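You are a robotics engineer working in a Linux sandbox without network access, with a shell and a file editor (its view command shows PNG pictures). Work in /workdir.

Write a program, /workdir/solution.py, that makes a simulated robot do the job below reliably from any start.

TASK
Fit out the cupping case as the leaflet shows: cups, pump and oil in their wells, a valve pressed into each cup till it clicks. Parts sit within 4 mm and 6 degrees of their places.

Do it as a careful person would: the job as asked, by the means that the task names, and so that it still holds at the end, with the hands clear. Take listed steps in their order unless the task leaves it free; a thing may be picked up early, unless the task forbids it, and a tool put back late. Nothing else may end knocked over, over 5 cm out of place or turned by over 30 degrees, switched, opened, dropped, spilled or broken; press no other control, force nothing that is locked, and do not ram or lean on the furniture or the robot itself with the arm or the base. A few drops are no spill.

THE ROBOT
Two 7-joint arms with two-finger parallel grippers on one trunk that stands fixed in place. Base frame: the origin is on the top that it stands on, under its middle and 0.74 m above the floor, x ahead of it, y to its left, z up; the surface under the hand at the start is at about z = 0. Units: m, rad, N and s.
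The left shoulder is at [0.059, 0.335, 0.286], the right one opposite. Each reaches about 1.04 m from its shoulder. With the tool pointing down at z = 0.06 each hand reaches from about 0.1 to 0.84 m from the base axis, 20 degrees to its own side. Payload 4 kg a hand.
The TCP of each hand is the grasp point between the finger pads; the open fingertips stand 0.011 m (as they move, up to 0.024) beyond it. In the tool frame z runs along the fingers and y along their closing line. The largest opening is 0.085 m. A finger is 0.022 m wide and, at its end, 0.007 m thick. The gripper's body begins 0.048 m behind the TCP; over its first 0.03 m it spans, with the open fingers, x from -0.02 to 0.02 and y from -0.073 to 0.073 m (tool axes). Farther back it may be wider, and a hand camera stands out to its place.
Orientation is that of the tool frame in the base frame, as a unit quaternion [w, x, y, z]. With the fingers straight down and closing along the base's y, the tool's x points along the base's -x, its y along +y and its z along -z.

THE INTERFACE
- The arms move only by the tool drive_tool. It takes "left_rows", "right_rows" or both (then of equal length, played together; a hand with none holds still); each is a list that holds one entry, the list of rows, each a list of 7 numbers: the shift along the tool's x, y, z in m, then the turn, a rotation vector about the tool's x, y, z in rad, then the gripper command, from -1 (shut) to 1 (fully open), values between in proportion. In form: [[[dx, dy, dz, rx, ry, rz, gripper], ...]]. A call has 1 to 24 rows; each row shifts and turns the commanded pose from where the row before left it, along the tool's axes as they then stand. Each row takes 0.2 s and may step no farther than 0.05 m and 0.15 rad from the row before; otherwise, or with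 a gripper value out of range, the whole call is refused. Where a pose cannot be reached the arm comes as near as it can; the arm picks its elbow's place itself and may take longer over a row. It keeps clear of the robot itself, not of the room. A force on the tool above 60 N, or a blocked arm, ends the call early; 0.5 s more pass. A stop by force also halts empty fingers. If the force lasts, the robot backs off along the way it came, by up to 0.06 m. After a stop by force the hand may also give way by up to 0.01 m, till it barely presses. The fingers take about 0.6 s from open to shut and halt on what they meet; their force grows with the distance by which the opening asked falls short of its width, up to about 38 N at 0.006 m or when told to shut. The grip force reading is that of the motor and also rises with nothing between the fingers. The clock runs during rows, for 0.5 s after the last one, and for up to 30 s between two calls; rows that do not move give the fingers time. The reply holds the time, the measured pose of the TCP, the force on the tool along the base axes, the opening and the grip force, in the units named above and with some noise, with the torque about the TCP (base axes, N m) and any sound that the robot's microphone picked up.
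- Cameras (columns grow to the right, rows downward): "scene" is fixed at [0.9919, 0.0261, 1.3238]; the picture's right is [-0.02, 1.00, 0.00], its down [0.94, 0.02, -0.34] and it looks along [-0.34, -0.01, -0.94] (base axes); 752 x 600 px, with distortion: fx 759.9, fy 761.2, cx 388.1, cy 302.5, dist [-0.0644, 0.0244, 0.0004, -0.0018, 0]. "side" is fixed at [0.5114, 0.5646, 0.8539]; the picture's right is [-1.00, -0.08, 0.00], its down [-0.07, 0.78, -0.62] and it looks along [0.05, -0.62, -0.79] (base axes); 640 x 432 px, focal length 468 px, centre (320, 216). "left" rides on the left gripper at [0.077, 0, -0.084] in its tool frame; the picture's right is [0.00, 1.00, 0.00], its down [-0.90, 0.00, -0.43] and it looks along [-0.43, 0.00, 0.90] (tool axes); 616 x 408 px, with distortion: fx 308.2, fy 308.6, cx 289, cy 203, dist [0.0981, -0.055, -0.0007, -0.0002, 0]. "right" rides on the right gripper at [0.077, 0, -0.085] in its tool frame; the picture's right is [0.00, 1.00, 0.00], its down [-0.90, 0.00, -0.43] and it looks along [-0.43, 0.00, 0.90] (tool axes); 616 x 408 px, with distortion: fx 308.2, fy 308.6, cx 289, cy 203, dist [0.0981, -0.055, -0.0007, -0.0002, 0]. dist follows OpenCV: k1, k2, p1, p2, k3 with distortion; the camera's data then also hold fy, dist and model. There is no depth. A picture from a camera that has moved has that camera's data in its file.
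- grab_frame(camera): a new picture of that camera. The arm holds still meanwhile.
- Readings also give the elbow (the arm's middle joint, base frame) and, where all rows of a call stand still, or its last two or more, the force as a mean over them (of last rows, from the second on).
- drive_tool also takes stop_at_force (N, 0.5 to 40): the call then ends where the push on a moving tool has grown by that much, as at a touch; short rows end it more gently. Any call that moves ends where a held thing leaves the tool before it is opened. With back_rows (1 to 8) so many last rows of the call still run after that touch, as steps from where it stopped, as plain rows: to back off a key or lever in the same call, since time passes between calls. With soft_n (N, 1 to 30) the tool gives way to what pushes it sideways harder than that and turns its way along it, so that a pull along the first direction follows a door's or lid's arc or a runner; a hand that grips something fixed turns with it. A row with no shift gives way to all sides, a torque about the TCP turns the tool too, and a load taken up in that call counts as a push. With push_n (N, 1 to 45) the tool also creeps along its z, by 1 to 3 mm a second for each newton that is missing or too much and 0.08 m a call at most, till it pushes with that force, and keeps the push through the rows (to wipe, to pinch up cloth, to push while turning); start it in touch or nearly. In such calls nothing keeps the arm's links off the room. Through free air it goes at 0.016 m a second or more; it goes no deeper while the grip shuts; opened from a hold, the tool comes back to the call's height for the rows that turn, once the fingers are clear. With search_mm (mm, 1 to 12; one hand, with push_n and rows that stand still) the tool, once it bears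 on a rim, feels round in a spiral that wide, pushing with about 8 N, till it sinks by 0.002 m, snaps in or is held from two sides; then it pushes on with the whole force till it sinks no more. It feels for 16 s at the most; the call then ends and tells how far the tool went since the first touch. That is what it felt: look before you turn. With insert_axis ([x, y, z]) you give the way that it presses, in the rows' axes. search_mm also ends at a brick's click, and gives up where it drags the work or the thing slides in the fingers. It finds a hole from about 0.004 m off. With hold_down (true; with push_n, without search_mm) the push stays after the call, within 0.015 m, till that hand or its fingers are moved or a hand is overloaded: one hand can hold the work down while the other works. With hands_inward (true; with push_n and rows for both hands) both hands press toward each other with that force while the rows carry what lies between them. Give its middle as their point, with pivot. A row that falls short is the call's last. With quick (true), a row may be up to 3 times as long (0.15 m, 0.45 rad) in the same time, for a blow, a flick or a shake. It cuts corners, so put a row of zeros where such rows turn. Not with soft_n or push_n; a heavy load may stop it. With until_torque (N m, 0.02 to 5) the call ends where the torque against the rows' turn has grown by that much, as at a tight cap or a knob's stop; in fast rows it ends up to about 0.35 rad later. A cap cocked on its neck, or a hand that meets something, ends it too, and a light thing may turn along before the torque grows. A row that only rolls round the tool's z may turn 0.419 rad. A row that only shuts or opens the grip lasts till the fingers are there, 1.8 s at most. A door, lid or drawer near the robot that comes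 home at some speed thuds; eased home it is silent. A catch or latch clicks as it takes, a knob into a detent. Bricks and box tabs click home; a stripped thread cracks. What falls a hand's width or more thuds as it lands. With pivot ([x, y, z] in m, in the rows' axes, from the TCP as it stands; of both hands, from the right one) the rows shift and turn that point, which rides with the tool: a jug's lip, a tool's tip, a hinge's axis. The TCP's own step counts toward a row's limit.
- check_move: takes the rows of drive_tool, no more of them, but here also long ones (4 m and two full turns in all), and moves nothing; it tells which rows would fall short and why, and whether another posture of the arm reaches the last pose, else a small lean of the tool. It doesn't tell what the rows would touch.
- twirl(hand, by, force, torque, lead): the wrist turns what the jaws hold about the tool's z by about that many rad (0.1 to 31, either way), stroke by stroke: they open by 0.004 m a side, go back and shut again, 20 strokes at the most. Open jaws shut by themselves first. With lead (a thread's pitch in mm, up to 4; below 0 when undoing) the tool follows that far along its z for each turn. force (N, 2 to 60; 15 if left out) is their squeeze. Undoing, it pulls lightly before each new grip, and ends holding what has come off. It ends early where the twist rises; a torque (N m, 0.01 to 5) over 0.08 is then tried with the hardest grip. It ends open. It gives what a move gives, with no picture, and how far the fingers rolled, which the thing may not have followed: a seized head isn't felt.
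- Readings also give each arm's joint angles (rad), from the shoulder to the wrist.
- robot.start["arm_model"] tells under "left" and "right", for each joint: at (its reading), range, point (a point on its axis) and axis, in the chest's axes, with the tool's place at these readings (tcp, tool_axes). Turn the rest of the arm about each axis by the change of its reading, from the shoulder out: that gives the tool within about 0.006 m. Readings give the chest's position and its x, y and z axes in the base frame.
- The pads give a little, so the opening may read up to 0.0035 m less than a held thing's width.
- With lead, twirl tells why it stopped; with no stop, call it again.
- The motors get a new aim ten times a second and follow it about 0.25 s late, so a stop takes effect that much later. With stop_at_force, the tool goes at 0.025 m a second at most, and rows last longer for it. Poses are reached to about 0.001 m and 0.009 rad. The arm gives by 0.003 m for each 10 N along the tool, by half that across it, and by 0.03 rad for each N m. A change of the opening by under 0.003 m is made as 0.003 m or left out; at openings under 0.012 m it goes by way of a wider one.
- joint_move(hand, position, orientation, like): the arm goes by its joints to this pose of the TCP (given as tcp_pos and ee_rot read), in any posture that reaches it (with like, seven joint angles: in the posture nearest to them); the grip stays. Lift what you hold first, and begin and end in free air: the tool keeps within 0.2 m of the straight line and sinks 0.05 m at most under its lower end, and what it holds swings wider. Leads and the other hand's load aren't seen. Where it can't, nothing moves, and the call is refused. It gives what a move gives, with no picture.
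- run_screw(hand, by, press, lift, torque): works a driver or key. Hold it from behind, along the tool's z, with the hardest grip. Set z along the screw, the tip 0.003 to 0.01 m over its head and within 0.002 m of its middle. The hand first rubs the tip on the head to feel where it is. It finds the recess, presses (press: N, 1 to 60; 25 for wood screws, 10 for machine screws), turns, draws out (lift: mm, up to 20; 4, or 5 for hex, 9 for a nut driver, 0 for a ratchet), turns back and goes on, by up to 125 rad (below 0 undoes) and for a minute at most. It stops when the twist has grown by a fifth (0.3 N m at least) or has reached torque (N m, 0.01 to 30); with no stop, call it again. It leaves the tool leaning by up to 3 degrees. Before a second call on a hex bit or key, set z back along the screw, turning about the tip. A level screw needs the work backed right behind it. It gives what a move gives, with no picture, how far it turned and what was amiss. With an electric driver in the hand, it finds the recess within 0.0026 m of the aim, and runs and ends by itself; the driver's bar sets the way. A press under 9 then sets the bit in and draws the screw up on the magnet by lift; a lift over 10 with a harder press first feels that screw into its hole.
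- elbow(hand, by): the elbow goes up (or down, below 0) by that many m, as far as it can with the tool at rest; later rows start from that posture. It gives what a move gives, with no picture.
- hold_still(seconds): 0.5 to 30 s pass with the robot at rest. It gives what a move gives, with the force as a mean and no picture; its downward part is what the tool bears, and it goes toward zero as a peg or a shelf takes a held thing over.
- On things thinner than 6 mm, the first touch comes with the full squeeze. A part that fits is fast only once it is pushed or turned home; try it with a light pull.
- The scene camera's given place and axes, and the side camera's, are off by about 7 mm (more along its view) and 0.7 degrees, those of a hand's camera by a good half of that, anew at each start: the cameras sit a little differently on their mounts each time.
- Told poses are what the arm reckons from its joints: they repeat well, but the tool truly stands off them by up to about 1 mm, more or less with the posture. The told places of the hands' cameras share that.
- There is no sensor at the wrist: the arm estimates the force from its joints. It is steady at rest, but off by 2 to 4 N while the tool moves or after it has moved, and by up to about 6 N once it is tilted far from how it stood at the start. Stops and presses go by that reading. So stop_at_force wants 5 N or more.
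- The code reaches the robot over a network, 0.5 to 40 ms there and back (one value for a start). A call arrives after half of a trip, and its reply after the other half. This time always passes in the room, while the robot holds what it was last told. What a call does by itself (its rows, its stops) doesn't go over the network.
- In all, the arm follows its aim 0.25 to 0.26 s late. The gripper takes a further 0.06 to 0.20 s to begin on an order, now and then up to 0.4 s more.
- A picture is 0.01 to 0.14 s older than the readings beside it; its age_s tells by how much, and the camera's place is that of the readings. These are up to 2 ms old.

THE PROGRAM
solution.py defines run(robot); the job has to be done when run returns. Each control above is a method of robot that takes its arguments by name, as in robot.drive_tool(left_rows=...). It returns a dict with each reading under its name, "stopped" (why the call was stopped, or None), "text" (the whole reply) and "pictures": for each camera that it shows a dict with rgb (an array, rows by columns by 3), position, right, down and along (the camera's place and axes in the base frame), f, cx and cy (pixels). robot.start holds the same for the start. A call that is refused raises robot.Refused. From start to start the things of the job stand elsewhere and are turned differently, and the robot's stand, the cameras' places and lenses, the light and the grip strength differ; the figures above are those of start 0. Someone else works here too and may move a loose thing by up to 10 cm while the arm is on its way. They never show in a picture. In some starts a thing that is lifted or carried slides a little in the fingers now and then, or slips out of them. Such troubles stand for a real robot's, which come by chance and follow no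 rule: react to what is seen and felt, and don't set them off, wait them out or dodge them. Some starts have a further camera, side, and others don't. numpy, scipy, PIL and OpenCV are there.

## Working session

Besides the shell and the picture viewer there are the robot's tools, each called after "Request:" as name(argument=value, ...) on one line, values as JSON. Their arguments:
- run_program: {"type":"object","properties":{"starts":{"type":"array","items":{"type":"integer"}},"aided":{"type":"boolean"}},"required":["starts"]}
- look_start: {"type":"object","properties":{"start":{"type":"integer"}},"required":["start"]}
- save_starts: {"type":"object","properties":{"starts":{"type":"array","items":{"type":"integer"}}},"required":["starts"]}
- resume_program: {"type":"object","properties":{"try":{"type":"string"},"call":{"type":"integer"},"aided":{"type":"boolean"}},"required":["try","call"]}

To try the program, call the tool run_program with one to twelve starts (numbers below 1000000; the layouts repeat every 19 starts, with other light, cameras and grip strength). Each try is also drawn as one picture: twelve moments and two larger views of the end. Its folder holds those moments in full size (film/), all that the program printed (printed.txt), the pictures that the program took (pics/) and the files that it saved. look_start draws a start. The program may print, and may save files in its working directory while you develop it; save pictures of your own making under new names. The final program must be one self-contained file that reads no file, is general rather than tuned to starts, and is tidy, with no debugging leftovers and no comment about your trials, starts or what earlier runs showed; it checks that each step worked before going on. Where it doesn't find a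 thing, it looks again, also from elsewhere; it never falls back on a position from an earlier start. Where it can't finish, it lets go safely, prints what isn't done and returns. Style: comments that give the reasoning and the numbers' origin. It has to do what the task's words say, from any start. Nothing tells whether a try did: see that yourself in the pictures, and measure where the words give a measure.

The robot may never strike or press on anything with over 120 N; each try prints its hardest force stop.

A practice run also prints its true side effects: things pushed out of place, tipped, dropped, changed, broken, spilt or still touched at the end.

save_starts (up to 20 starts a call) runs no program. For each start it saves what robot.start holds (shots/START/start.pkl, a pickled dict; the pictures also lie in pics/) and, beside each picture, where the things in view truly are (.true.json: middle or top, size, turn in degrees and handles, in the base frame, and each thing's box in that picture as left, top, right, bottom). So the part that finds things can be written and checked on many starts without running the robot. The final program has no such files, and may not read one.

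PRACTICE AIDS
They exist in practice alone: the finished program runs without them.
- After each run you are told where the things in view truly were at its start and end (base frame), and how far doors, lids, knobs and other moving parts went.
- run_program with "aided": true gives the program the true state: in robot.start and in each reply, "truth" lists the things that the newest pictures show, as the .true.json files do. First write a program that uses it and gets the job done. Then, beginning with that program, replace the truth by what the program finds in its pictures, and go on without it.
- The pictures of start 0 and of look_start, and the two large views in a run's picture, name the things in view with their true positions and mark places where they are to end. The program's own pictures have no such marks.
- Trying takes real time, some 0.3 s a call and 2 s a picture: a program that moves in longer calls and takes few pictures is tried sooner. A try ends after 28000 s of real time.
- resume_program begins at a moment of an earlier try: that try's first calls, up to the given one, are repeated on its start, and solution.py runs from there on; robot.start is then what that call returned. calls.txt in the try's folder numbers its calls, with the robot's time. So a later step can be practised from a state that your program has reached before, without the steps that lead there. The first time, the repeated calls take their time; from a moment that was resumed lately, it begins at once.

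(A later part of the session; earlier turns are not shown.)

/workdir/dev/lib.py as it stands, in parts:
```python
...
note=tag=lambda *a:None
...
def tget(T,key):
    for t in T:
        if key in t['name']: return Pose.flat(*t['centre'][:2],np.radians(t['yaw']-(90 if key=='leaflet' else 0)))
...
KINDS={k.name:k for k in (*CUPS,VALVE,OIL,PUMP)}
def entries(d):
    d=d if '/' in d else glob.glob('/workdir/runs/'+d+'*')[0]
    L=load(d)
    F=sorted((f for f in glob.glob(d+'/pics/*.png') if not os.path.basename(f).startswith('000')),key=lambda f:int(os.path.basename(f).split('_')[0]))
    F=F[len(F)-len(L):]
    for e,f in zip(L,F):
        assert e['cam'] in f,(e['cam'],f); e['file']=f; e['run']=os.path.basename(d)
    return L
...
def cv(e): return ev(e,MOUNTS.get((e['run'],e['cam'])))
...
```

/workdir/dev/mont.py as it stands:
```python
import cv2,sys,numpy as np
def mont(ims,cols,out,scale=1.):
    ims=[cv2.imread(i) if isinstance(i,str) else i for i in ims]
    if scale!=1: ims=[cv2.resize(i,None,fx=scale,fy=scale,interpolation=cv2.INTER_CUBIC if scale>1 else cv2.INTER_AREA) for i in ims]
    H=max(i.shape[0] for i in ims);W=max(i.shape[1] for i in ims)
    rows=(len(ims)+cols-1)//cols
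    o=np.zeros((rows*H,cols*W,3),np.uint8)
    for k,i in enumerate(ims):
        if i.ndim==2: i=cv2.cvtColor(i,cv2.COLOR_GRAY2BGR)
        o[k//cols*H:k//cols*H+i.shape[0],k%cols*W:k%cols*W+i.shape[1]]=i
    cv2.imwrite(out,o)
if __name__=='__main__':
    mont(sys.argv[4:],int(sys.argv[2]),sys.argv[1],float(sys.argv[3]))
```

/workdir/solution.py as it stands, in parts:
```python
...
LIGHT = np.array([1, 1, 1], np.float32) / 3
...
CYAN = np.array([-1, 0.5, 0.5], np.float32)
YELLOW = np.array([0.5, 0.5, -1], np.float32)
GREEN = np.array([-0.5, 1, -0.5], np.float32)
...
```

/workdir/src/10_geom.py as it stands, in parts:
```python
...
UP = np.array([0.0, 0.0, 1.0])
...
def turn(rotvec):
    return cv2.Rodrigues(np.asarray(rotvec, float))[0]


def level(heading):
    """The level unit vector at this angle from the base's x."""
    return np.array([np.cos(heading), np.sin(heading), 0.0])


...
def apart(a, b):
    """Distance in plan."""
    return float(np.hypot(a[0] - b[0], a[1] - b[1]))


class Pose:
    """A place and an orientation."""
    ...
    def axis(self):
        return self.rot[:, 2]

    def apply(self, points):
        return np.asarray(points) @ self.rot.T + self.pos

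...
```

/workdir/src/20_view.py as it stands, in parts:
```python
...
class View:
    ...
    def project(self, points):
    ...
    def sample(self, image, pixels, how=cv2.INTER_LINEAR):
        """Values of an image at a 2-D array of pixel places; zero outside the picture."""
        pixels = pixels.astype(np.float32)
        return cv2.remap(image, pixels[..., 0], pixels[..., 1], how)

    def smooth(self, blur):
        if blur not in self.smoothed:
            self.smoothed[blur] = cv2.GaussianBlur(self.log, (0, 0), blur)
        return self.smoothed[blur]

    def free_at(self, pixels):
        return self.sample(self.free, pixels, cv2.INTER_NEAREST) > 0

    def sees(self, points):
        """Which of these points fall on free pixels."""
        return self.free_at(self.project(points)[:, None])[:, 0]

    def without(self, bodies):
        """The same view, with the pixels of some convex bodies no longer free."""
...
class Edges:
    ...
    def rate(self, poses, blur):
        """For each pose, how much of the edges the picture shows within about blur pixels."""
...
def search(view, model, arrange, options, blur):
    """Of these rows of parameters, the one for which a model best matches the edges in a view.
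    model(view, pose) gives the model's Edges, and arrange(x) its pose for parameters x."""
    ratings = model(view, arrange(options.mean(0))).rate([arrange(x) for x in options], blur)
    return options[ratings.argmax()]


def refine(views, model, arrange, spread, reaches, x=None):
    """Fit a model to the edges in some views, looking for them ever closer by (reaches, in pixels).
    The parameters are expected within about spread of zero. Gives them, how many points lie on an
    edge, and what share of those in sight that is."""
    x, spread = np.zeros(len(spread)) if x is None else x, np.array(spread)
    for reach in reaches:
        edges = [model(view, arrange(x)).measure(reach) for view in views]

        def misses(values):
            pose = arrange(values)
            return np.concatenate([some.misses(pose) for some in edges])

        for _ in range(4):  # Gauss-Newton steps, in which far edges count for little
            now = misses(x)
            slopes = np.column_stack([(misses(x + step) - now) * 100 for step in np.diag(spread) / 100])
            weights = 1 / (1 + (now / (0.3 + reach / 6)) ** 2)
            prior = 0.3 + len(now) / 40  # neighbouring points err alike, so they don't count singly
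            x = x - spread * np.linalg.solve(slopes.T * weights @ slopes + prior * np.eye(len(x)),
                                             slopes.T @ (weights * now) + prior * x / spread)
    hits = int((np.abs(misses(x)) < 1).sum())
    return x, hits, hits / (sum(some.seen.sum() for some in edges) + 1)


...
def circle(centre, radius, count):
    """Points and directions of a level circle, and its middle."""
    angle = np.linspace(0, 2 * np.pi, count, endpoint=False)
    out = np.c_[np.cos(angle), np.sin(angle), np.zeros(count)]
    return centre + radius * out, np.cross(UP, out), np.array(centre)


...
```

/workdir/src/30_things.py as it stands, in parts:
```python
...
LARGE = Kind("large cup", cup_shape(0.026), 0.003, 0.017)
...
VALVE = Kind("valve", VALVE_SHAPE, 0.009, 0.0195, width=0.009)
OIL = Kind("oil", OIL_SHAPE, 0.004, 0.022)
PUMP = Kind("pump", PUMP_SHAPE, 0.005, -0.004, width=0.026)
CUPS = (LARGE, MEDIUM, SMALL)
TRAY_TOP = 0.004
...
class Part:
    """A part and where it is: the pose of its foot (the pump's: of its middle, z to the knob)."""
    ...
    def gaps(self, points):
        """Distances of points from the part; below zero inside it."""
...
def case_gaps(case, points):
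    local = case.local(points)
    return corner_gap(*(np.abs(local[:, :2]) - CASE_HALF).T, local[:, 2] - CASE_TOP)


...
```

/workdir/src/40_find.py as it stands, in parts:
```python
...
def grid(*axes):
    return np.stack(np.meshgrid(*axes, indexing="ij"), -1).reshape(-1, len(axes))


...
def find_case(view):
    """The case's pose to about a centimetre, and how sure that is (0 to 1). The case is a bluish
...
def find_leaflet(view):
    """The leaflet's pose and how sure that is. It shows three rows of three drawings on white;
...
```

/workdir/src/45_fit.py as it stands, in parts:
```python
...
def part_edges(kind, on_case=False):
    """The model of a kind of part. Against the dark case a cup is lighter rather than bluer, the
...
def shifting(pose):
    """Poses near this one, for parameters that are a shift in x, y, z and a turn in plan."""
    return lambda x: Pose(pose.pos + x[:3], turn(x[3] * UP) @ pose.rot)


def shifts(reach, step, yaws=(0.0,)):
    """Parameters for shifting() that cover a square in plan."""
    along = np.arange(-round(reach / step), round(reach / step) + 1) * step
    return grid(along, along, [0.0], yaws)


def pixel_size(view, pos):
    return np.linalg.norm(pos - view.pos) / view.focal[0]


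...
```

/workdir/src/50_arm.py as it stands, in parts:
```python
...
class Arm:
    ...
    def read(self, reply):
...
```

View /tmp/m.png

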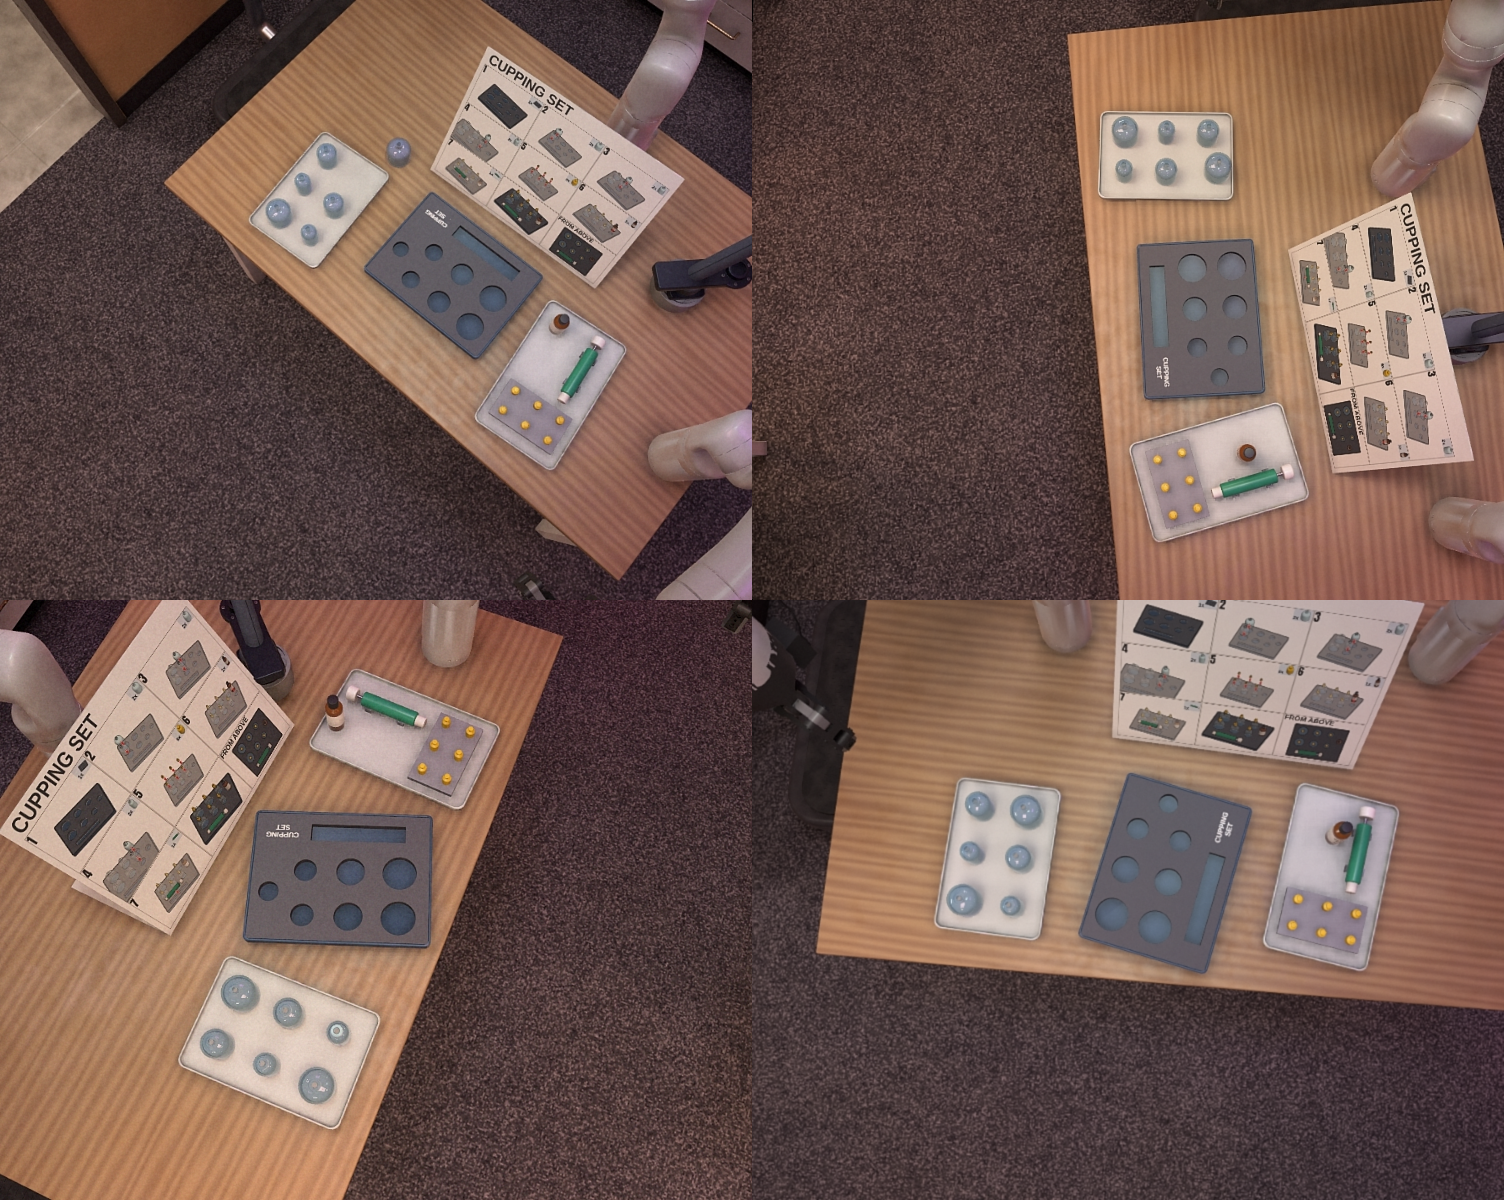

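```bash
cd /workdir && cat > /tmp/a.py <<'E'
import sys; sys.path.insert(0,'/workdir/dev')
from lib import *
ims=[]
for r in ['014_start1','014_start10']:
    L=entries('runs/'+r)
    lk=[e for e in L if e['tag']=='look']
    ims+=[L[1]['file'],lk[0]['file'],lk[6]['file'],lk[12]['file'],lk[13]['file'],[e for e in L if e['tag']=='placed'][-1]['file']]
mont(ims,3,'/tmp/m.png',0.85)
E
python3 /tmp/a.py
```

```text
(no output)
```

View /tmp/m.png

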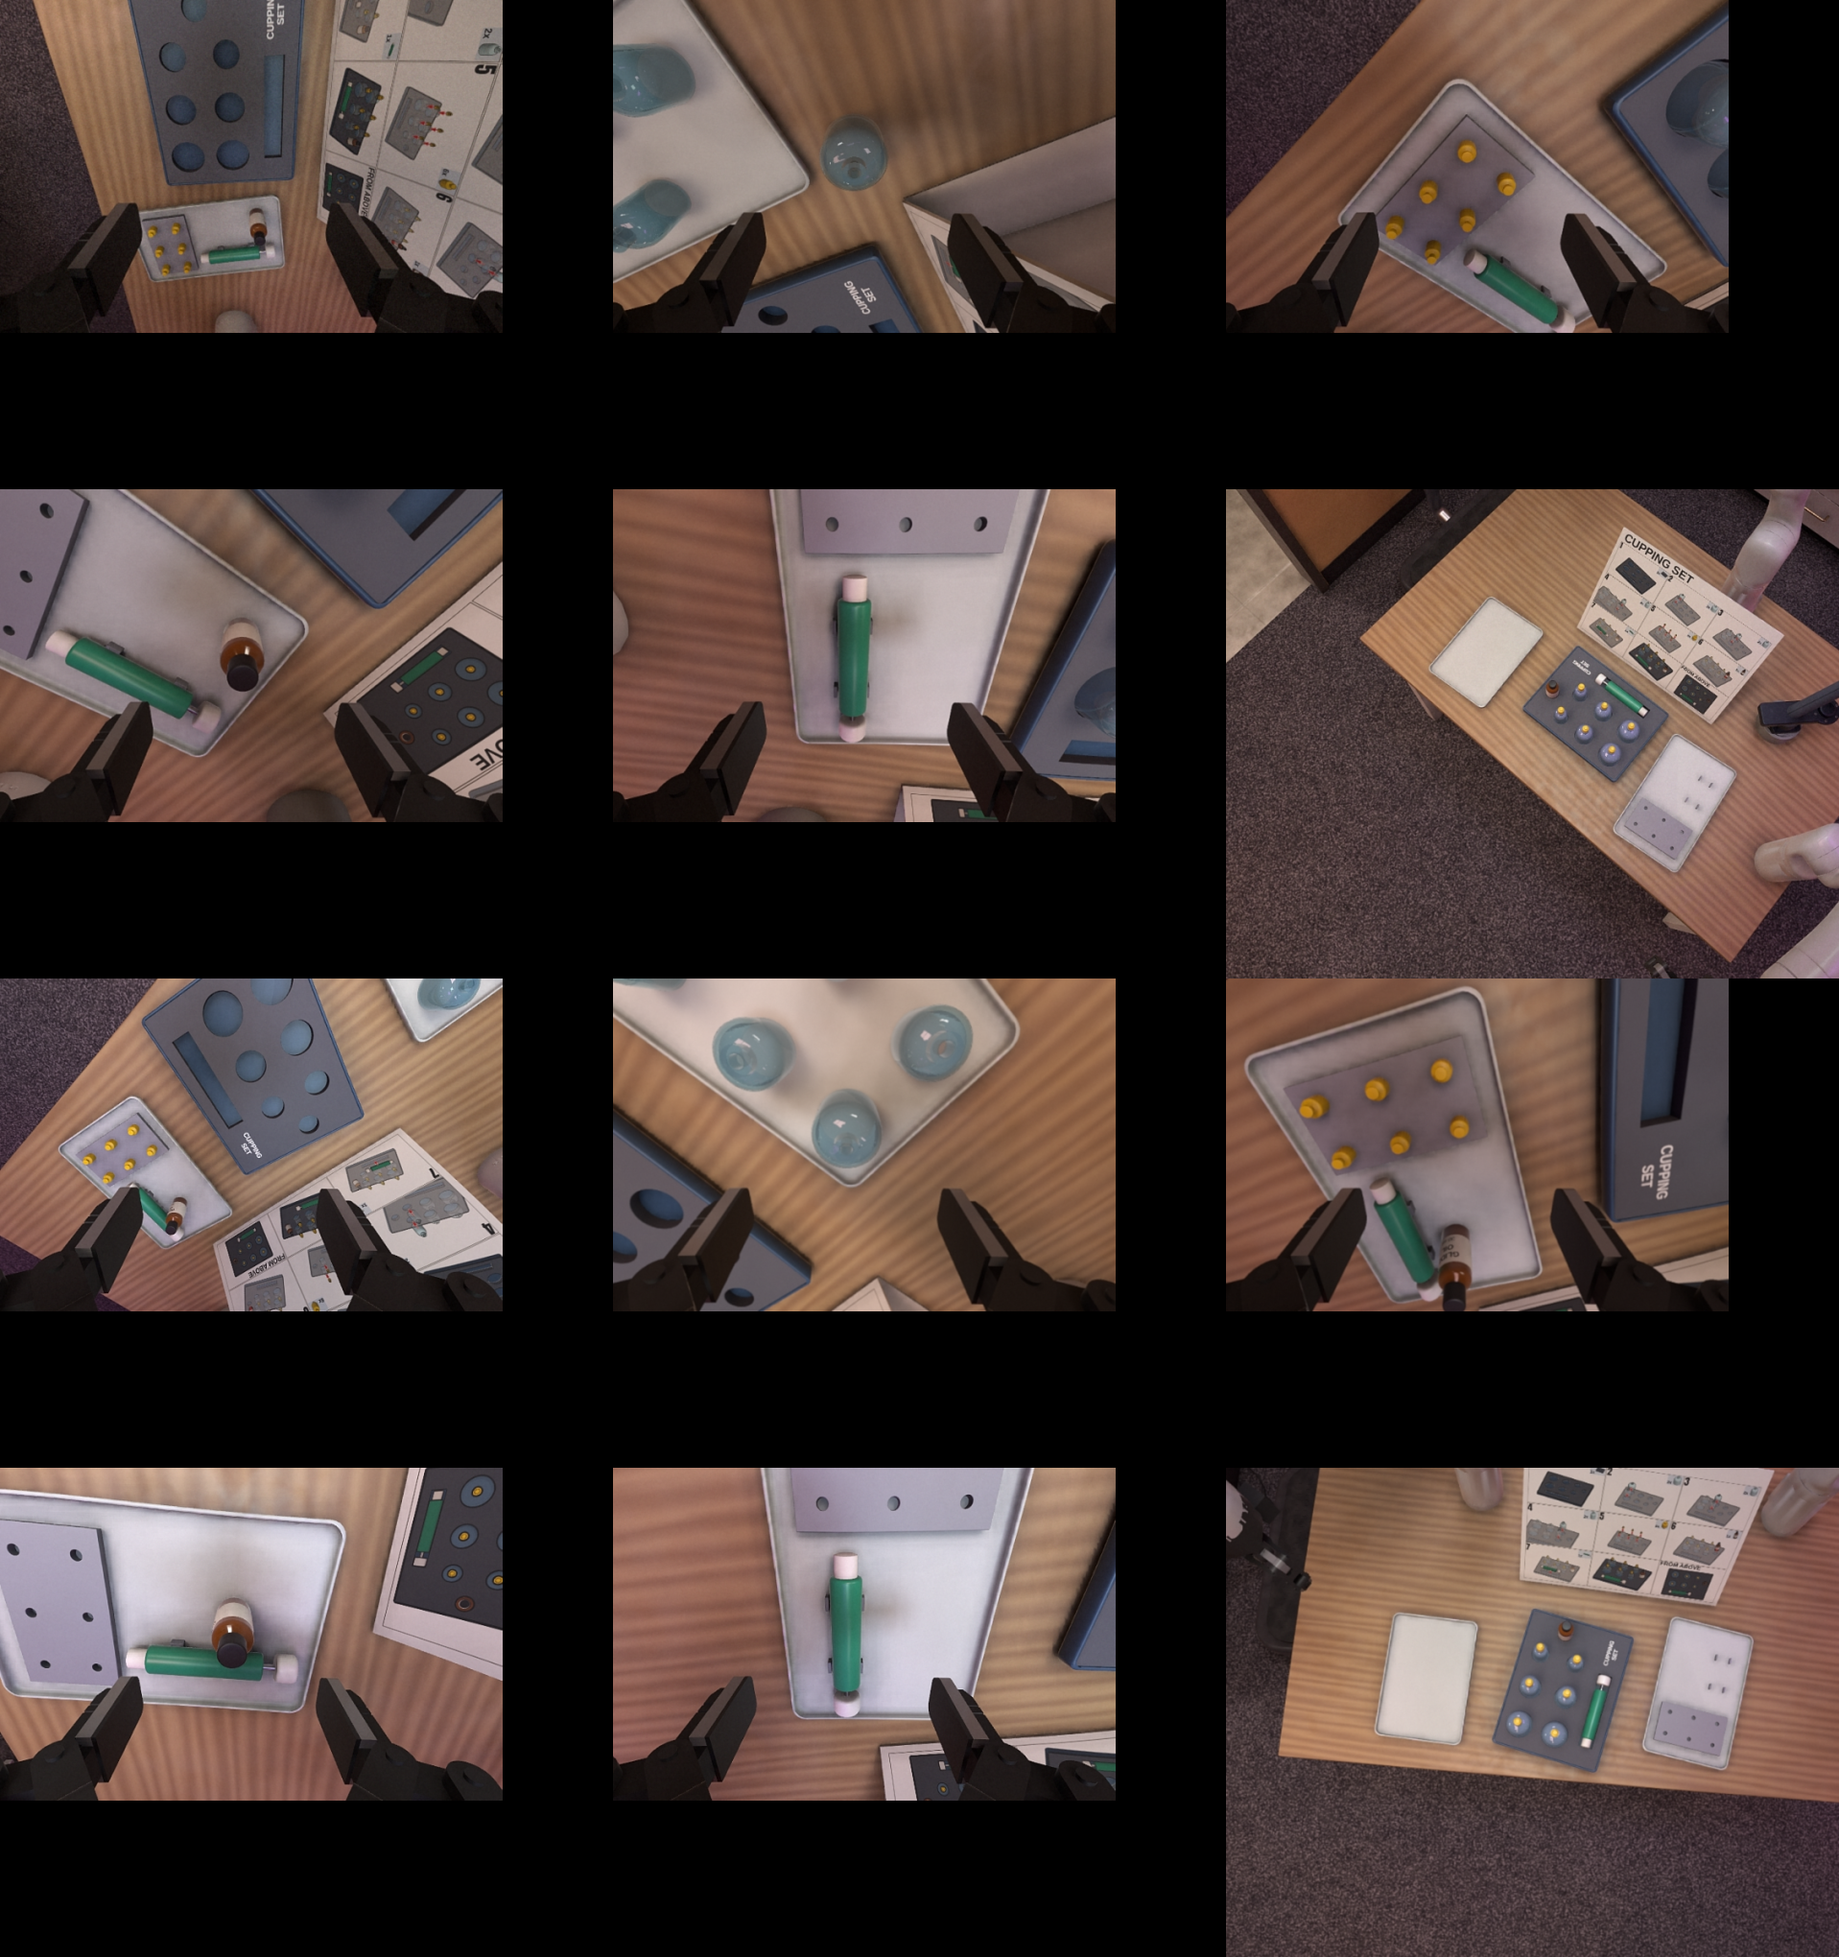

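```bash
cd /workdir && cat > src/47_parts.py <<'E'
# ----------------------------------------------------------------------------------------------
# Finding the loose parts
# ----------------------------------------------------------------------------------------------

def spots(view, kind):
    """Points over the table at which the colour of a kind's plainest piece stands out from most
    of its surroundings, the clearest first."""
    colour, height, radius = kind.mark
    step = 0.0025
    xs, ys = np.arange(0.0, 0.95, step), np.arange(-0.75, 0.75, step)
    points = grid(xs, ys, [height]).reshape(len(xs), len(ys), 3)
    pixels = view.project(points)
    free = view.free_at(pixels).astype(np.float32)
    weight = cv2.GaussianBlur(free, (0, 0), radius / 2 / step)
    plan = cv2.GaussianBlur(view.sample(view.smooth(1) @ colour, pixels) * free, (0, 0), radius / 2 / step)
    plan = np.where(weight > 0.5, plan / (weight + 1e-6), np.nan)
    peaks = np.argwhere(plan == cv2.dilate(np.nan_to_num(plan, nan=-99), np.ones((int(radius / step) * 2 + 1,) * 2)))
    ring = np.round(circle(np.zeros(3), 2 * radius / step, 12)[0][:, :2]).astype(int)
    around = plan[tuple(np.clip(peaks[:, None] + ring, 0, np.array(plan.shape) - 1).T)]
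    contrast = plan[tuple(peaks.T)] - np.ma.median(np.ma.masked_invalid(around), 0).filled(np.inf)
    best = np.argsort(-contrast)[:14]
    return points[tuple(peaks[best].T)], contrast[best]


def match(view, kind, pose, reach, yaws=(0.0,)):
    """The part of this kind that best explains a view near a pose, and its rating."""
    model, size = part_edges(kind), pixel_size(view, pose.pos)
    step = max(reach / 6, size)
    found = []
    for yaw in yaws:
        arrange = shifting(Pose(pose.pos, turn(yaw * UP) @ pose.rot))
        x = search(view, model, arrange, shifts(reach, step), max(2, round(1.3 * step / size)))
        found.append((model(view, arrange(x)).rate([arrange(x)], max(2, round(1.3 * step / size)))[0], arrange(x)))
    arrange = shifting(max(found, key=lambda f: f[0])[1])
    pose = arrange(refine([view], model, arrange, (0.004, 0.004, 0.0002, 0.1), (5, 3, 2))[0])
    return model(view, pose).rate([pose], 1.5)[0], Part(kind, pose)
E
python3 - <<'E'
import re
p='/workdir/src/30_things.py'; s=open(p).read()
s+='''

for _k in CUPS: _k.mark = (CYAN, 0.03, 0.02)
VALVE.mark = (YELLOW, 0.022, 0.007)
OIL.mark = (-LIGHT, 0.072, 0.010)
PUMP.mark = (GREEN, 0.02, 0.016)
'''
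open(p,'w').write(s)
E
cat > /tmp/a.py <<'E'
import sys,time; sys.path.insert(0,'/workdir/dev')
from lib import *
from collections import defaultdict
R=defaultdict(list)
def bodies(case,leaf):
    return [case.apply(grid((-.147,.147),(-.112,.112),(0,.022))), leaf.apply([(x,y,z) for y in(-.21,.21) for x,z in((.0965,0),(-.0965,0),(.0965-.153,.265))])]
for r in ['014_start1','014_start2','014_start5','014_start10']:
    L=entries('runs/'+r); tc=tget(L[0]['truth'],'case'); tl=tget(L[0]['truth'],'leaflet')
    for e in L:
        if e['tag'] not in('','look'): continue
        v=cv(e); case,leaf=tc,tl; off=np.zeros(3)
        if e['cam']=='scene':
            c,_=find_case(v); off=tc.pos-c.pos; v.pos=v.pos+off
        v=v.without(bodies(case,leaf)+[b for i,t in e['placed'].items() for b in Part(KINDS[t[0]],tc@Pose(t[1],t[2])).bodies()])
        T=[p for p in map(tpart,e['truth']) if p and case_gaps(tc,p.pose.pos[None]*(1,1,0))[0]>0]
        for k in(LARGE,VALVE,OIL,PUMP):
            P,C=spots(v,k); TT=[p for p in T if p.kind.mark[0] is k.mark[0]]
            used=np.zeros(len(P),bool); key=(k.name,'scene' if e['cam']=='scene' else e['tag'])
            for p in TT:
                if not v.sees(np.vstack(p.bodies())).mean()>0.8: continue
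                d=np.hypot(*(P-p.pose.pos)[:,:2].T); i=d.argmin(); 
                R[key+('T',)].append((C[i],d[i],i))
            far=[min([apart(q,p.pose.pos) for p in TT]+[1])>(.07 if k is PUMP else .03) for q in P]
            R[key+('F',)]+=[(c,0,0) for c in C[far][:1]]
for k in sorted(R):
    a=np.array(R[k]); print(k,len(a),'contrast',np.percentile(a[:,0],[0,10,50,90,100]).round(2),*(['dist',(np.percentile(a[:,1],[50,90,100])*1e3).round(0),'rank',a[:,2].max()] if k[2]=='T' else []))
E
time python3 /tmp/a.py
```

```text
Traceback (most recent call last):
  File "/tmp/a.py", line 14, in <module>
    v=v.without(bodies(case,leaf)+[b for i,t in e['placed'].items() for b in Part(KINDS[t[0]],tc@Pose(t[1],t[2])).bodies()])
                ~~~~~~^^^^^^^^^^^
  File "/tmp/a.py", line 6, in bodies
    return [case.apply(grid((-.147,.147),(-.112,.112),(0,.022))), leaf.apply([(x,y,z) for y in(-.21,.21) for x,z in((.0965,0),(-.0965,0),(.0965-.153,.265))])]
                                                                  ^^^^^^^^^^
AttributeError: 'NoneType' object has no attribute 'apply'

real	0m1.895s
user	0m1.849s
sys	0m0.274s
```

```bash
cd /workdir && sed -i "s/tl=tget(L\[0\]\['truth'\],'leaflet')/tl=Pose(*L[20]['leaflet'])/" /tmp/a.py && time python3 /tmp/a.py
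```

```text
('large cup', '', 'F') 40 contrast [0.12 0.16 0.31 0.54 0.59]
('large cup', '', 'T') 18 contrast [0.18 0.2  0.23 0.28 0.44] dist [ 6. 11. 13.] rank 6.0
('large cup', 'look', 'F') 56 contrast [0.01 0.04 0.41 0.5  0.56]
('large cup', 'look', 'T') 55 contrast [0.15 0.16 0.21 0.3  0.37] dist [ 9. 13. 16.] rank 4.0
('large cup', 'scene', 'F') 4 contrast [0.44 0.44 0.44 0.49 0.51]
('large cup', 'scene', 'T') 24 contrast [0.11 0.13 0.15 0.2  0.37] dist [ 5. 11. 84.] rank 13.0
('oil', '', 'F') 40 contrast [0.34 0.42 0.6  0.77 0.86]
('oil', '', 'T') 11 contrast [0.55 0.55 0.67 0.87 0.93] dist [ 9. 10. 11.] rank 2.0
('oil', 'look', 'F') 56 contrast [0.28 0.37 0.49 0.64 0.76]
('oil', 'look', 'T') 10 contrast [0.55 0.57 0.7  0.8  1.03] dist [ 9. 10. 11.] rank 1.0
('oil', 'scene', 'F') 4 contrast [0.61 0.63 0.72 0.88 0.93]
('oil', 'scene', 'T') 4 contrast [0.56 0.57 0.6  0.67 0.7 ] dist [6. 8. 8.] rank 5.0
('pump', '', 'F') 40 contrast [0.01 0.03 0.13 0.3  0.38]
('pump', '', 'T') 6 contrast [0.3  0.31 0.35 0.38 0.4 ] dist [18. 22. 23.] rank 0.0
('pump', 'look', 'F') 56 contrast [0.01 0.04 0.15 0.26 0.37]
('pump', 'look', 'T') 24 contrast [0.24 0.35 0.37 0.41 0.42] dist [25. 31. 32.] rank 1.0
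('pump', 'scene', 'F') 4 contrast [0.09 0.1  0.11 0.16 0.18]
('pump', 'scene', 'T') 4 contrast [0.35 0.35 0.35 0.37 0.38] dist [24. 27. 28.] rank 0.0
('valve', '', 'F') 40 contrast [0.03 0.07 0.27 0.61 0.69]
('valve', '', 'T') 56 contrast [0.96 1.07 1.18 1.31 1.38] dist [3. 5. 7.] rank 6.0
('valve', 'look', 'F') 56 contrast [0.03 0.07 0.18 0.61 0.75]
('valve', 'look', 'T') 82 contrast [0.83 1.09 1.22 1.35 1.41] dist [2. 4. 7.] rank 5.0
('valve', 'scene', 'F') 4 contrast [0.39 0.4  0.44 0.45 0.45]
('valve', 'scene', 'T') 24 contrast [0.59 0.62 0.75 0.94 0.96] dist [3. 5. 6.] rank 5.0
real	0m15.247s
user	0m14.782s
sys	0m1.027s
```

```bash
cd /workdir && python3 - <<'E'
p='src/47_parts.py'; s=open(p).read()
s=s.replace("""    contrast = plan[tuple(peaks.T)] - np.ma.median(np.ma.masked_invalid(around), 0).filled(np.inf)
""","""    around = np.sort(np.nan_to_num(around, nan=-99), 0)
    seen = (around > -99).sum(0)
    contrast = np.where(seen > 5, plan[tuple(peaks.T)] - around[-1 - seen // (3 if kind is PUMP else 6), np.arange(len(peaks))], -9)
""")
open(p,'w').write(s)
E
time python3 /tmp/a.py
```

```text
('large cup', '', 'F') 40 contrast [-9.    0.02  0.17  0.44  0.48]
('large cup', '', 'T') 18 contrast [0.11 0.12 0.16 0.21 0.29] dist [ 6. 11. 13.] rank 5.0
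('large cup', 'look', 'F') 56 contrast [0.   0.01 0.22 0.42 0.46]
('large cup', 'look', 'T') 55 contrast [0.13 0.14 0.18 0.21 0.34] dist [ 9. 13. 16.] rank 3.0
('large cup', 'scene', 'F') 4 contrast [0.23 0.28 0.4  0.45 0.46]
('large cup', 'scene', 'T') 24 contrast [0.1  0.11 0.13 0.15 0.28] dist [ 5. 10. 12.] rank 8.0
('oil', '', 'F') 40 contrast [0.06 0.28 0.43 0.61 0.75]
('oil', '', 'T') 11 contrast [0.23 0.36 0.52 0.62 0.69] dist [ 9. 10. 11.] rank 4.0
('oil', 'look', 'F') 56 contrast [0.19 0.22 0.32 0.45 0.54]
('oil', 'look', 'T') 10 contrast [0.3  0.34 0.5  0.6  0.67] dist [ 9. 10. 11.] rank 2.0
('oil', 'scene', 'F') 4 contrast [0.31 0.39 0.61 0.75 0.8 ]
('oil', 'scene', 'T') 4 contrast [0.38 0.41 0.5  0.62 0.65] dist [6. 8. 8.] rank 9.0
('pump', '', 'F') 40 contrast [0.01 0.01 0.08 0.29 0.38]
('pump', '', 'T') 6 contrast [0.23 0.27 0.33 0.37 0.39] dist [18. 22. 23.] rank 4.0
('pump', 'look', 'F') 56 contrast [0.01 0.03 0.11 0.25 0.37]
('pump', 'look', 'T') 24 contrast [0.14 0.3  0.33 0.4  0.4 ] dist [25. 31. 32.] rank 4.0
('pump', 'scene', 'F') 4 contrast [0.09 0.09 0.1  0.15 0.18]
('pump', 'scene', 'T') 4 contrast [0.28 0.3  0.33 0.36 0.37] dist [24. 27. 28.] rank 0.0
('valve', '', 'F') 40 contrast [0.02 0.02 0.18 0.33 0.54]
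('valve', '', 'T') 56 contrast [0.6  0.78 0.98 1.09 1.16] dist [3. 5. 7.] rank 6.0
('valve', 'look', 'F') 56 contrast [0.01 0.02 0.08 0.42 0.5 ]
('valve', 'look', 'T') 82 contrast [0.7  0.98 1.1  1.22 1.27] dist [2. 4. 7.] rank 5.0
('valve', 'scene', 'F') 4 contrast [0.28 0.29 0.33 0.35 0.35]
('valve', 'scene', 'T') 24 contrast [0.56 0.61 0.73 0.86 0.87] dist [3. 5. 6.] rank 5.0
real	0m14.850s
user	0m14.627s
sys	0m0.986s
```

```bash
cd /workdir && cat > src/47_parts.py <<'E'
# ----------------------------------------------------------------------------------------------
# Finding the loose parts
# ----------------------------------------------------------------------------------------------

# For each family of parts: the colour measure in which its plainest piece stands out, by how much
# at least (half of the usual), where on the axis that piece is, and about its radius.
MARKS = (((PUMP,), GREEN, 0.12, 0.0, 0.016), ((VALVE,), YELLOW, 0.35, 0.017, 0.007),
         ((OIL,), -LIGHT, 0.2, 0.068, 0.010), (CUPS, CYAN, 0.06, 0.026, 0.02))


def spots(view, colour, least, height, radius):
    """Points at some height over the table where a colour measure stands out from three quarters
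    of a ring round them, the clearest first."""
    step = 0.0025
    xs, ys = np.arange(0.0, 0.95, step), np.arange(-0.75, 0.75, step)
    points = grid(xs, ys, [height]).reshape(len(xs), len(ys), 3)
    pixels = view.project(points)
    free = view.free_at(pixels).astype(np.float32)
    plan, weight = (cv2.GaussianBlur(image, (0, 0), radius / 2 / step)
                    for image in (view.sample(view.smooth(1) @ colour, pixels) * free, free))
    plan = np.where(weight > 0.5, plan / (weight + 1e-6), -9)
    peaks = np.argwhere((plan > -9) & (plan == cv2.dilate(plan, np.ones((2 * int(radius / step) + 1,) * 2))))
    ring = np.round(circle(np.zeros(3), 2 * radius / step, 12)[0][:, :2]).astype(int)
    around = np.sort(plan[tuple(np.clip(peaks[:, None] + ring, 0, np.array(plan.shape) - 1).T)], 0)
    seen = (around > -9).sum(0)
    contrast = (plan[tuple(peaks.T)] - around[-1 - seen // 4, np.arange(len(peaks))]) * (seen > 5)
    return [points[tuple(peaks[k])] for k in np.argsort(-contrast)[:16] if contrast[k] > least]


def match(view, kind, poses, reach):
    """The rating and the pose of a part that best explains a view within reach of some poses."""
    model, size = part_edges(kind), pixel_size(view, poses[0].pos)
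    step = max(reach / 6, size)
    blur = max(2, round(1.2 * step / size))
    poses = [shifting(pose)(search(view, model, shifting(pose), shifts(reach, step), blur)) for pose in poses]
    results = []
    for pose in sorted(poses, key=lambda pose: -rating(view, model, pose, blur))[:3]:
        x = refine([view], model, shifting(pose), (0.004, 0.004, 0.0002, 0.1), (blur + 2, 3, 2))[0]
        results.append((rating(view, model, shifting(pose)(x)), shifting(pose)(x)))
    return max(results, key=lambda result: result[0])


def find_parts(view):
    """The parts in a view, each with its rating."""
    found = []
    for kinds, colour, least, along, radius in MARKS:
        height = TRAY_TOP + (along or PUMP.width / 2)
        for spot in spots(view, colour, least, height, radius):
            if any(part.gaps(spot[None])[0] < 0.003 for _, part in found):
                continue
            if kinds == (PUMP,):
                poses, reach = [Pose.along(spot, level(yaw)) for yaw in np.arange(0, 2 * np.pi, np.pi / 10)], 0.036
            else:
                poses, reach = [Pose(spot - along * UP)], radius * 0.5 + 0.006
            options = [(*match(view, kind, poses, reach), kind) for kind in kinds]
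            sure, pose, kind = max(options, key=lambda option: option[0])
            note("cand", kind.name, sure, pose, [o[0] for o in options])
            if sure > 0.3:
                found.append((sure, Part(kind, pose)))
    return found
E
python3 - <<'E'
p='/workdir/src/30_things.py'; s=open(p).read()
s=s[:s.index('\n\nfor _k in CUPS')]
open(p,'w').write(s)
p='/workdir/src/20_view.py'; s=open(p).read()
s=s.replace('''def refine(views,''','''def rating(view, model, pose, blur=1.5):
    return model(view, pose).rate([pose], blur)[0]


def refine(views,''')
open(p,'w').write(s)
E
cat > dev/t_det.py <<'E'
import sys,time; sys.path.insert(0,'/workdir/dev')
from lib import *
import lib
from collections import defaultdict
R=defaultdict(list); N=[]; lib.note=lambda *a:N.append(a)
def bodies(case,leaf):
    return [case.apply(grid((-.147,.147),(-.112,.112),(0,.022))), leaf.apply([(x,y,z) for y in(-.21,.21) for x,z in((.0965,0),(-.0965,0),(.0965-.153,.265))])]
def check(v,T,key,name):
    N.clear(); t=time.time(); F=find_parts(v); R['time',key,''].append((time.time()-t,0))
    C=[n for n in N if n[0]=='cand']; used=set()
    for p in T:
        c=[n for n in C if apart(n[3].pos,p.pose.pos)<.015]; used|={id(n) for n in c}
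        if v.sees(np.vstack(p.bodies())).mean()<0.9: continue
        if not c: print(name,'MISS',p.kind.name,p.pose.pos); continue
        n=max(c,key=lambda n:n[2]); R[p.kind.name[-3:],key,'T'].append((n[2],apart(n[3].pos,p.pose.pos)))
        if n[1]!=p.kind.name or n[2]<.3 or p.kind is PUMP and n[3].axis@p.pose.axis<.99: print(name,'BAD',p.kind.name,p.pose.pos,n[1],np.round(n[4],2),round(n[3].axis@p.pose.axis,2))
        if p.kind in CUPS: R['cup margin',key,''].append((sorted(n[4])[-1]-sorted(n[4])[-2],0))
    for n in C:
        if id(n) not in used:
            R[n[1][-3:],key,'F'].append((n[2],0))
            if n[2]>.3: print(name,'FALSE',n[1],round(n[2],2),n[3].pos,v.project(n[3].pos).round())
for r in sys.argv[1:]:
    L=entries('runs/'+r); tc=tget(L[0]['truth'],'case'); tl=Pose(*L[20]['leaflet'])
    for i,e in enumerate(L):
        if e['tag'] not in('','look'): continue
        v=cv(e); case,leaf=tc,tl
        if e['cam']=='scene':
            c,_=find_case(v); v.pos=v.pos+tc.pos-c.pos; leaf,_=find_leaflet(v)
        v=v.without(bodies(case,leaf)+[b for i,t in e['placed'].items() for b in Part(KINDS[t[0]],tc@Pose(t[1],t[2])).bodies()])
        T=[p for p in map(tpart,e['truth']) if p and case_gaps(tc,p.pose.pos[None]*(1,1,0))[0]>0]
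        check(v,T,'scene' if e['cam']=='scene' else e['tag'],'%s:%d'%(r,i))
for k in sorted(R):
    a=np.array(R[k]); print(k,len(a),np.percentile(a[:,0],[0,10,50,90,100]).round(2),*(['dist',(np.percentile(a[:,1],[50,90,100])*1e3).round(1)] if k[2]=='T' else []))
E
time python3 dev/t_det.py 014_start1 014_start2 014_start5 014_start10
```

```text
014_start1:0 FALSE large cup 0.53 [ 0.007  -0.0333  0.004 ] [668. 276.]
014_start1:1 BAD valve [0.27  0.248 0.005] pump [0.28] 0.0
014_start1:1 FALSE pump 0.34 [0.2576 0.213  0.017 ] [249. 318.]
014_start1:1 FALSE valve 0.36 [0.2233 0.0775 0.004 ] [321. 277.]
014_start1:1 FALSE small cup 0.36 [0.2063 0.1291 0.004 ] [306. 300.]
014_start1:1 FALSE small cup 0.32 [0.3209 0.2929 0.004 ] [192. 320.]
014_start1:1 FALSE medium cup 0.53 [0.2538 0.035  0.004 ] [327. 250.]
014_start1:1 FALSE small cup 0.37 [0.3741 0.1814 0.004 ] [206. 263.]
014_start1:1 FALSE small cup 0.36 [0.3308 0.2247 0.004 ] [212. 293.]
014_start1:4 FALSE small cup 0.37 [0.2266 0.1179 0.004 ] [198. 343.]
014_start1:4 FALSE small cup 0.32 [ 0.1744 -0.0389  0.004 ] [330. 342.]
014_start1:4 FALSE small cup 0.44 [0.2563 0.0308 0.004 ] [255. 308.]
014_start1:6 FALSE valve 0.32 [0.2264 0.0838 0.004 ] [117. 193.]
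014_start1:6 FALSE medium cup 0.31 [0.1927 0.1463 0.004 ] [ 61. 188.]
014_start1:6 FALSE small cup 0.45 [0.2607 0.0345 0.004 ] [162. 193.]
014_start1:6 FALSE large cup 0.32 [0.3414 0.231  0.004 ] [25. 46.]
014_start1:7 MISS valve [0.348 0.186 0.005]
014_start1:7 BAD valve [0.337 0.252 0.005] pump [0.29] 0.0
014_start1:7 FALSE pump 0.3 [0.338  0.2369 0.017 ] [237. 386.]
014_start1:7 FALSE small cup 0.34 [0.3233 0.2369 0.004 ] [248. 380.]
014_start1:7 FALSE small cup 0.32 [0.377  0.1743 0.004 ] [236. 334.]
014_start1:11 FALSE small cup 0.31 [ 0.3957 -0.245   0.004 ] [412. 316.]
014_start1:59 FALSE medium cup 0.3 [0.1947 0.1514 0.004 ] [386. 336.]
014_start2:1 FALSE small cup 0.33 [0.1659 0.2588 0.004 ] [277. 365.]
014_start2:1 FALSE small cup 0.37 [0.6007 0.1419 0.004 ] [101. 165.]
014_start2:1 FALSE small cup 0.35 [0.5844 0.2442 0.004 ] [ 73. 221.]
014_start2:2 FALSE large cup 0.32 [0.5728 0.1438 0.004 ] [363. 327.]
014_start2:2 FALSE large cup 0.3 [0.5345 0.1381 0.004 ] [385. 308.]
014_start2:4 FALSE small cup 0.37 [0.4311 0.2332 0.004 ] [ 14. 259.]
014_start2:6 FALSE pump 0.35 [0.3459 0.238  0.017 ] [-21.  74.]
014_start2:6 FALSE valve 0.33 [0.414  0.1921 0.004 ] [42. 38.]
014_start2:6 FALSE small cup 0.37 [0.3714 0.2225 0.004 ] [ 6. 59.]
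014_start2:7 FALSE small cup 0.34 [0.4464 0.1909 0.004 ] [201. 345.]
014_start2:7 FALSE medium cup 0.33 [0.3986 0.1818 0.004 ] [239. 353.]
014_start2:7 FALSE medium cup 0.31 [0.6008 0.1452 0.004 ] [ 85. 273.]
014_start2:7 FALSE small cup 0.33 [ 0.2791 -0.1857  0.004 ] [526. 153.]
014_start2:83 FALSE valve 0.31 [0.4333 0.1816 0.004 ] [273. 196.]
014_start5:0 MISS valve [0.218 0.256 0.005]
014_start5:0 FALSE pump 0.33 [0.191  0.2273 0.017 ] [423. 119.]
014_start5:0 FALSE large cup 0.43 [0.1197 0.173  0.004 ] [379. 102.]
014_start5:1 BAD valve [0.218 0.256 0.005] pump [0.27] 0.0
014_start5:1 FALSE pump 0.32 [0.1913 0.2258 0.017 ] [279. 314.]
014_start5:1 FALSE small cup 0.34 [0.125  0.1581 0.004 ] [335. 309.]
014_start5:1 FALSE medium cup 0.43 [0.3484 0.2126 0.004 ] [212. 249.]
014_start5:1 FALSE medium cup 0.4 [0.2788 0.2945 0.004 ] [213. 302.]
014_start5:4 FALSE small cup 0.35 [0.3501 0.2064 0.004 ] [104. 250.]
014_start5:7 FALSE small cup 0.35 [0.3084 0.1826 0.004 ] [249. 320.]
014_start5:17 FALSE small cup 0.32 [ 0.6091 -0.2965  0.004 ] [480. 252.]
014_start5:47 FALSE large cup 0.31 [0.239  0.2559 0.004 ] [244. 269.]
014_start5:59 FALSE small cup 0.31 [0.2707 0.3004 0.004 ] [170. 140.]
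014_start10:2 FALSE pump 0.3 [0.4592 0.1946 0.017 ] [513. 309.]
014_start10:2 FALSE small cup 0.32 [0.4312 0.1726 0.004 ] [518. 276.]
014_start10:2 FALSE small cup 0.41 [0.5707 0.0679 0.004 ] [358. 294.]
014_start10:3 FALSE medium cup 0.31 [0.5425 0.0754 0.004 ] [187. 344.]
014_start10:4 FALSE small cup 0.41 [0.5831 0.0718 0.004 ] [ 56. 118.]
014_start10:83 FALSE valve 0.31 [0.4121 0.1762 0.004 ] [271. 199.]
('cup', '', 'F') 77 [0.14 0.19 0.29 0.37 0.53]
('cup', '', 'T') 17 [0.52 0.55 0.62 0.66 0.75] dist [2.4 3.4 5.1]
('cup', 'look', 'F') 38 [0.07 0.14 0.25 0.31 0.32]
('cup', 'look', 'T') 53 [0.55 0.58 0.61 0.64 0.66] dist [1.4 2.2 2.9]
('cup', 'scene', 'F') 5 [0.27 0.27 0.3  0.49 0.53]
('cup', 'scene', 'T') 24 [0.59 0.59 0.61 0.64 0.77] dist [3.4 4.9 6.1]
('cup margin', '', '') 17 [0.   0.09 0.22 0.29 0.29]
('cup margin', 'look', '') 53 [0.16 0.24 0.31 0.4  0.44]
('cup margin', 'scene', '') 24 [0.02 0.07 0.13 0.31 0.37]
('lve', '', 'F') 14 [0.13 0.13 0.2  0.33 0.36]
('lve', '', 'T') 53 [0.27 0.66 0.69 0.71 0.72] dist [ 2.   4.  14.4]
('lve', 'look', 'F') 11 [0.08 0.15 0.26 0.31 0.31]
('lve', 'look', 'T') 82 [0.62 0.68 0.7  0.71 0.72] dist [1.6 2.6 3.8]
('lve', 'scene', 'T') 23 [0.59 0.6  0.62 0.68 0.68] dist [4.2 5.5 7. ]
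('oil', '', 'F') 237 [0.03 0.07 0.14 0.21 0.29]
('oil', '', 'T') 10 [0.52 0.59 0.61 0.64 0.64] dist [1.5 2.4 3. ]
('oil', 'look', 'F') 170 [0.04 0.07 0.11 0.17 0.25]
('oil', 'look', 'T') 10 [0.43 0.43 0.5  0.53 0.53] dist [1.3 1.6 2.1]
('oil', 'scene', 'F') 60 [0.06 0.1  0.19 0.23 0.29]
('oil', 'scene', 'T') 4 [0.41 0.44 0.5  0.58 0.61] dist [4.2 5.3 5.4]
('time', '', '') 40 [0.08 0.15 0.47 1.63 2.25]
('time', 'look', '') 56 [0.13 0.22 0.51 1.77 2.09]
('time', 'scene', '') 4 [0.7  0.7  0.74 1.43 1.71]
('ump', '', 'F') 51 [0.17 0.2  0.25 0.29 0.35]
('ump', '', 'T') 6 [0.55 0.58 0.6  0.61 0.61] dist [3.  4.3 5.2]
('ump', 'look', 'F') 65 [0.12 0.14 0.19 0.24 0.26]
('ump', 'look', 'T') 21 [0.39 0.51 0.59 0.62 0.63] dist [2.  3.  6.5]
('ump', 'scene', 'F') 3 [0.27 0.27 0.28 0.32 0.33]
('ump', 'scene', 'T') 4 [0.57 0.58 0.61 0.63 0.63] dist [5.7 7.5 7.8]
real	1m23.292s
user	1m22.794s
sys	0m0.931s
```

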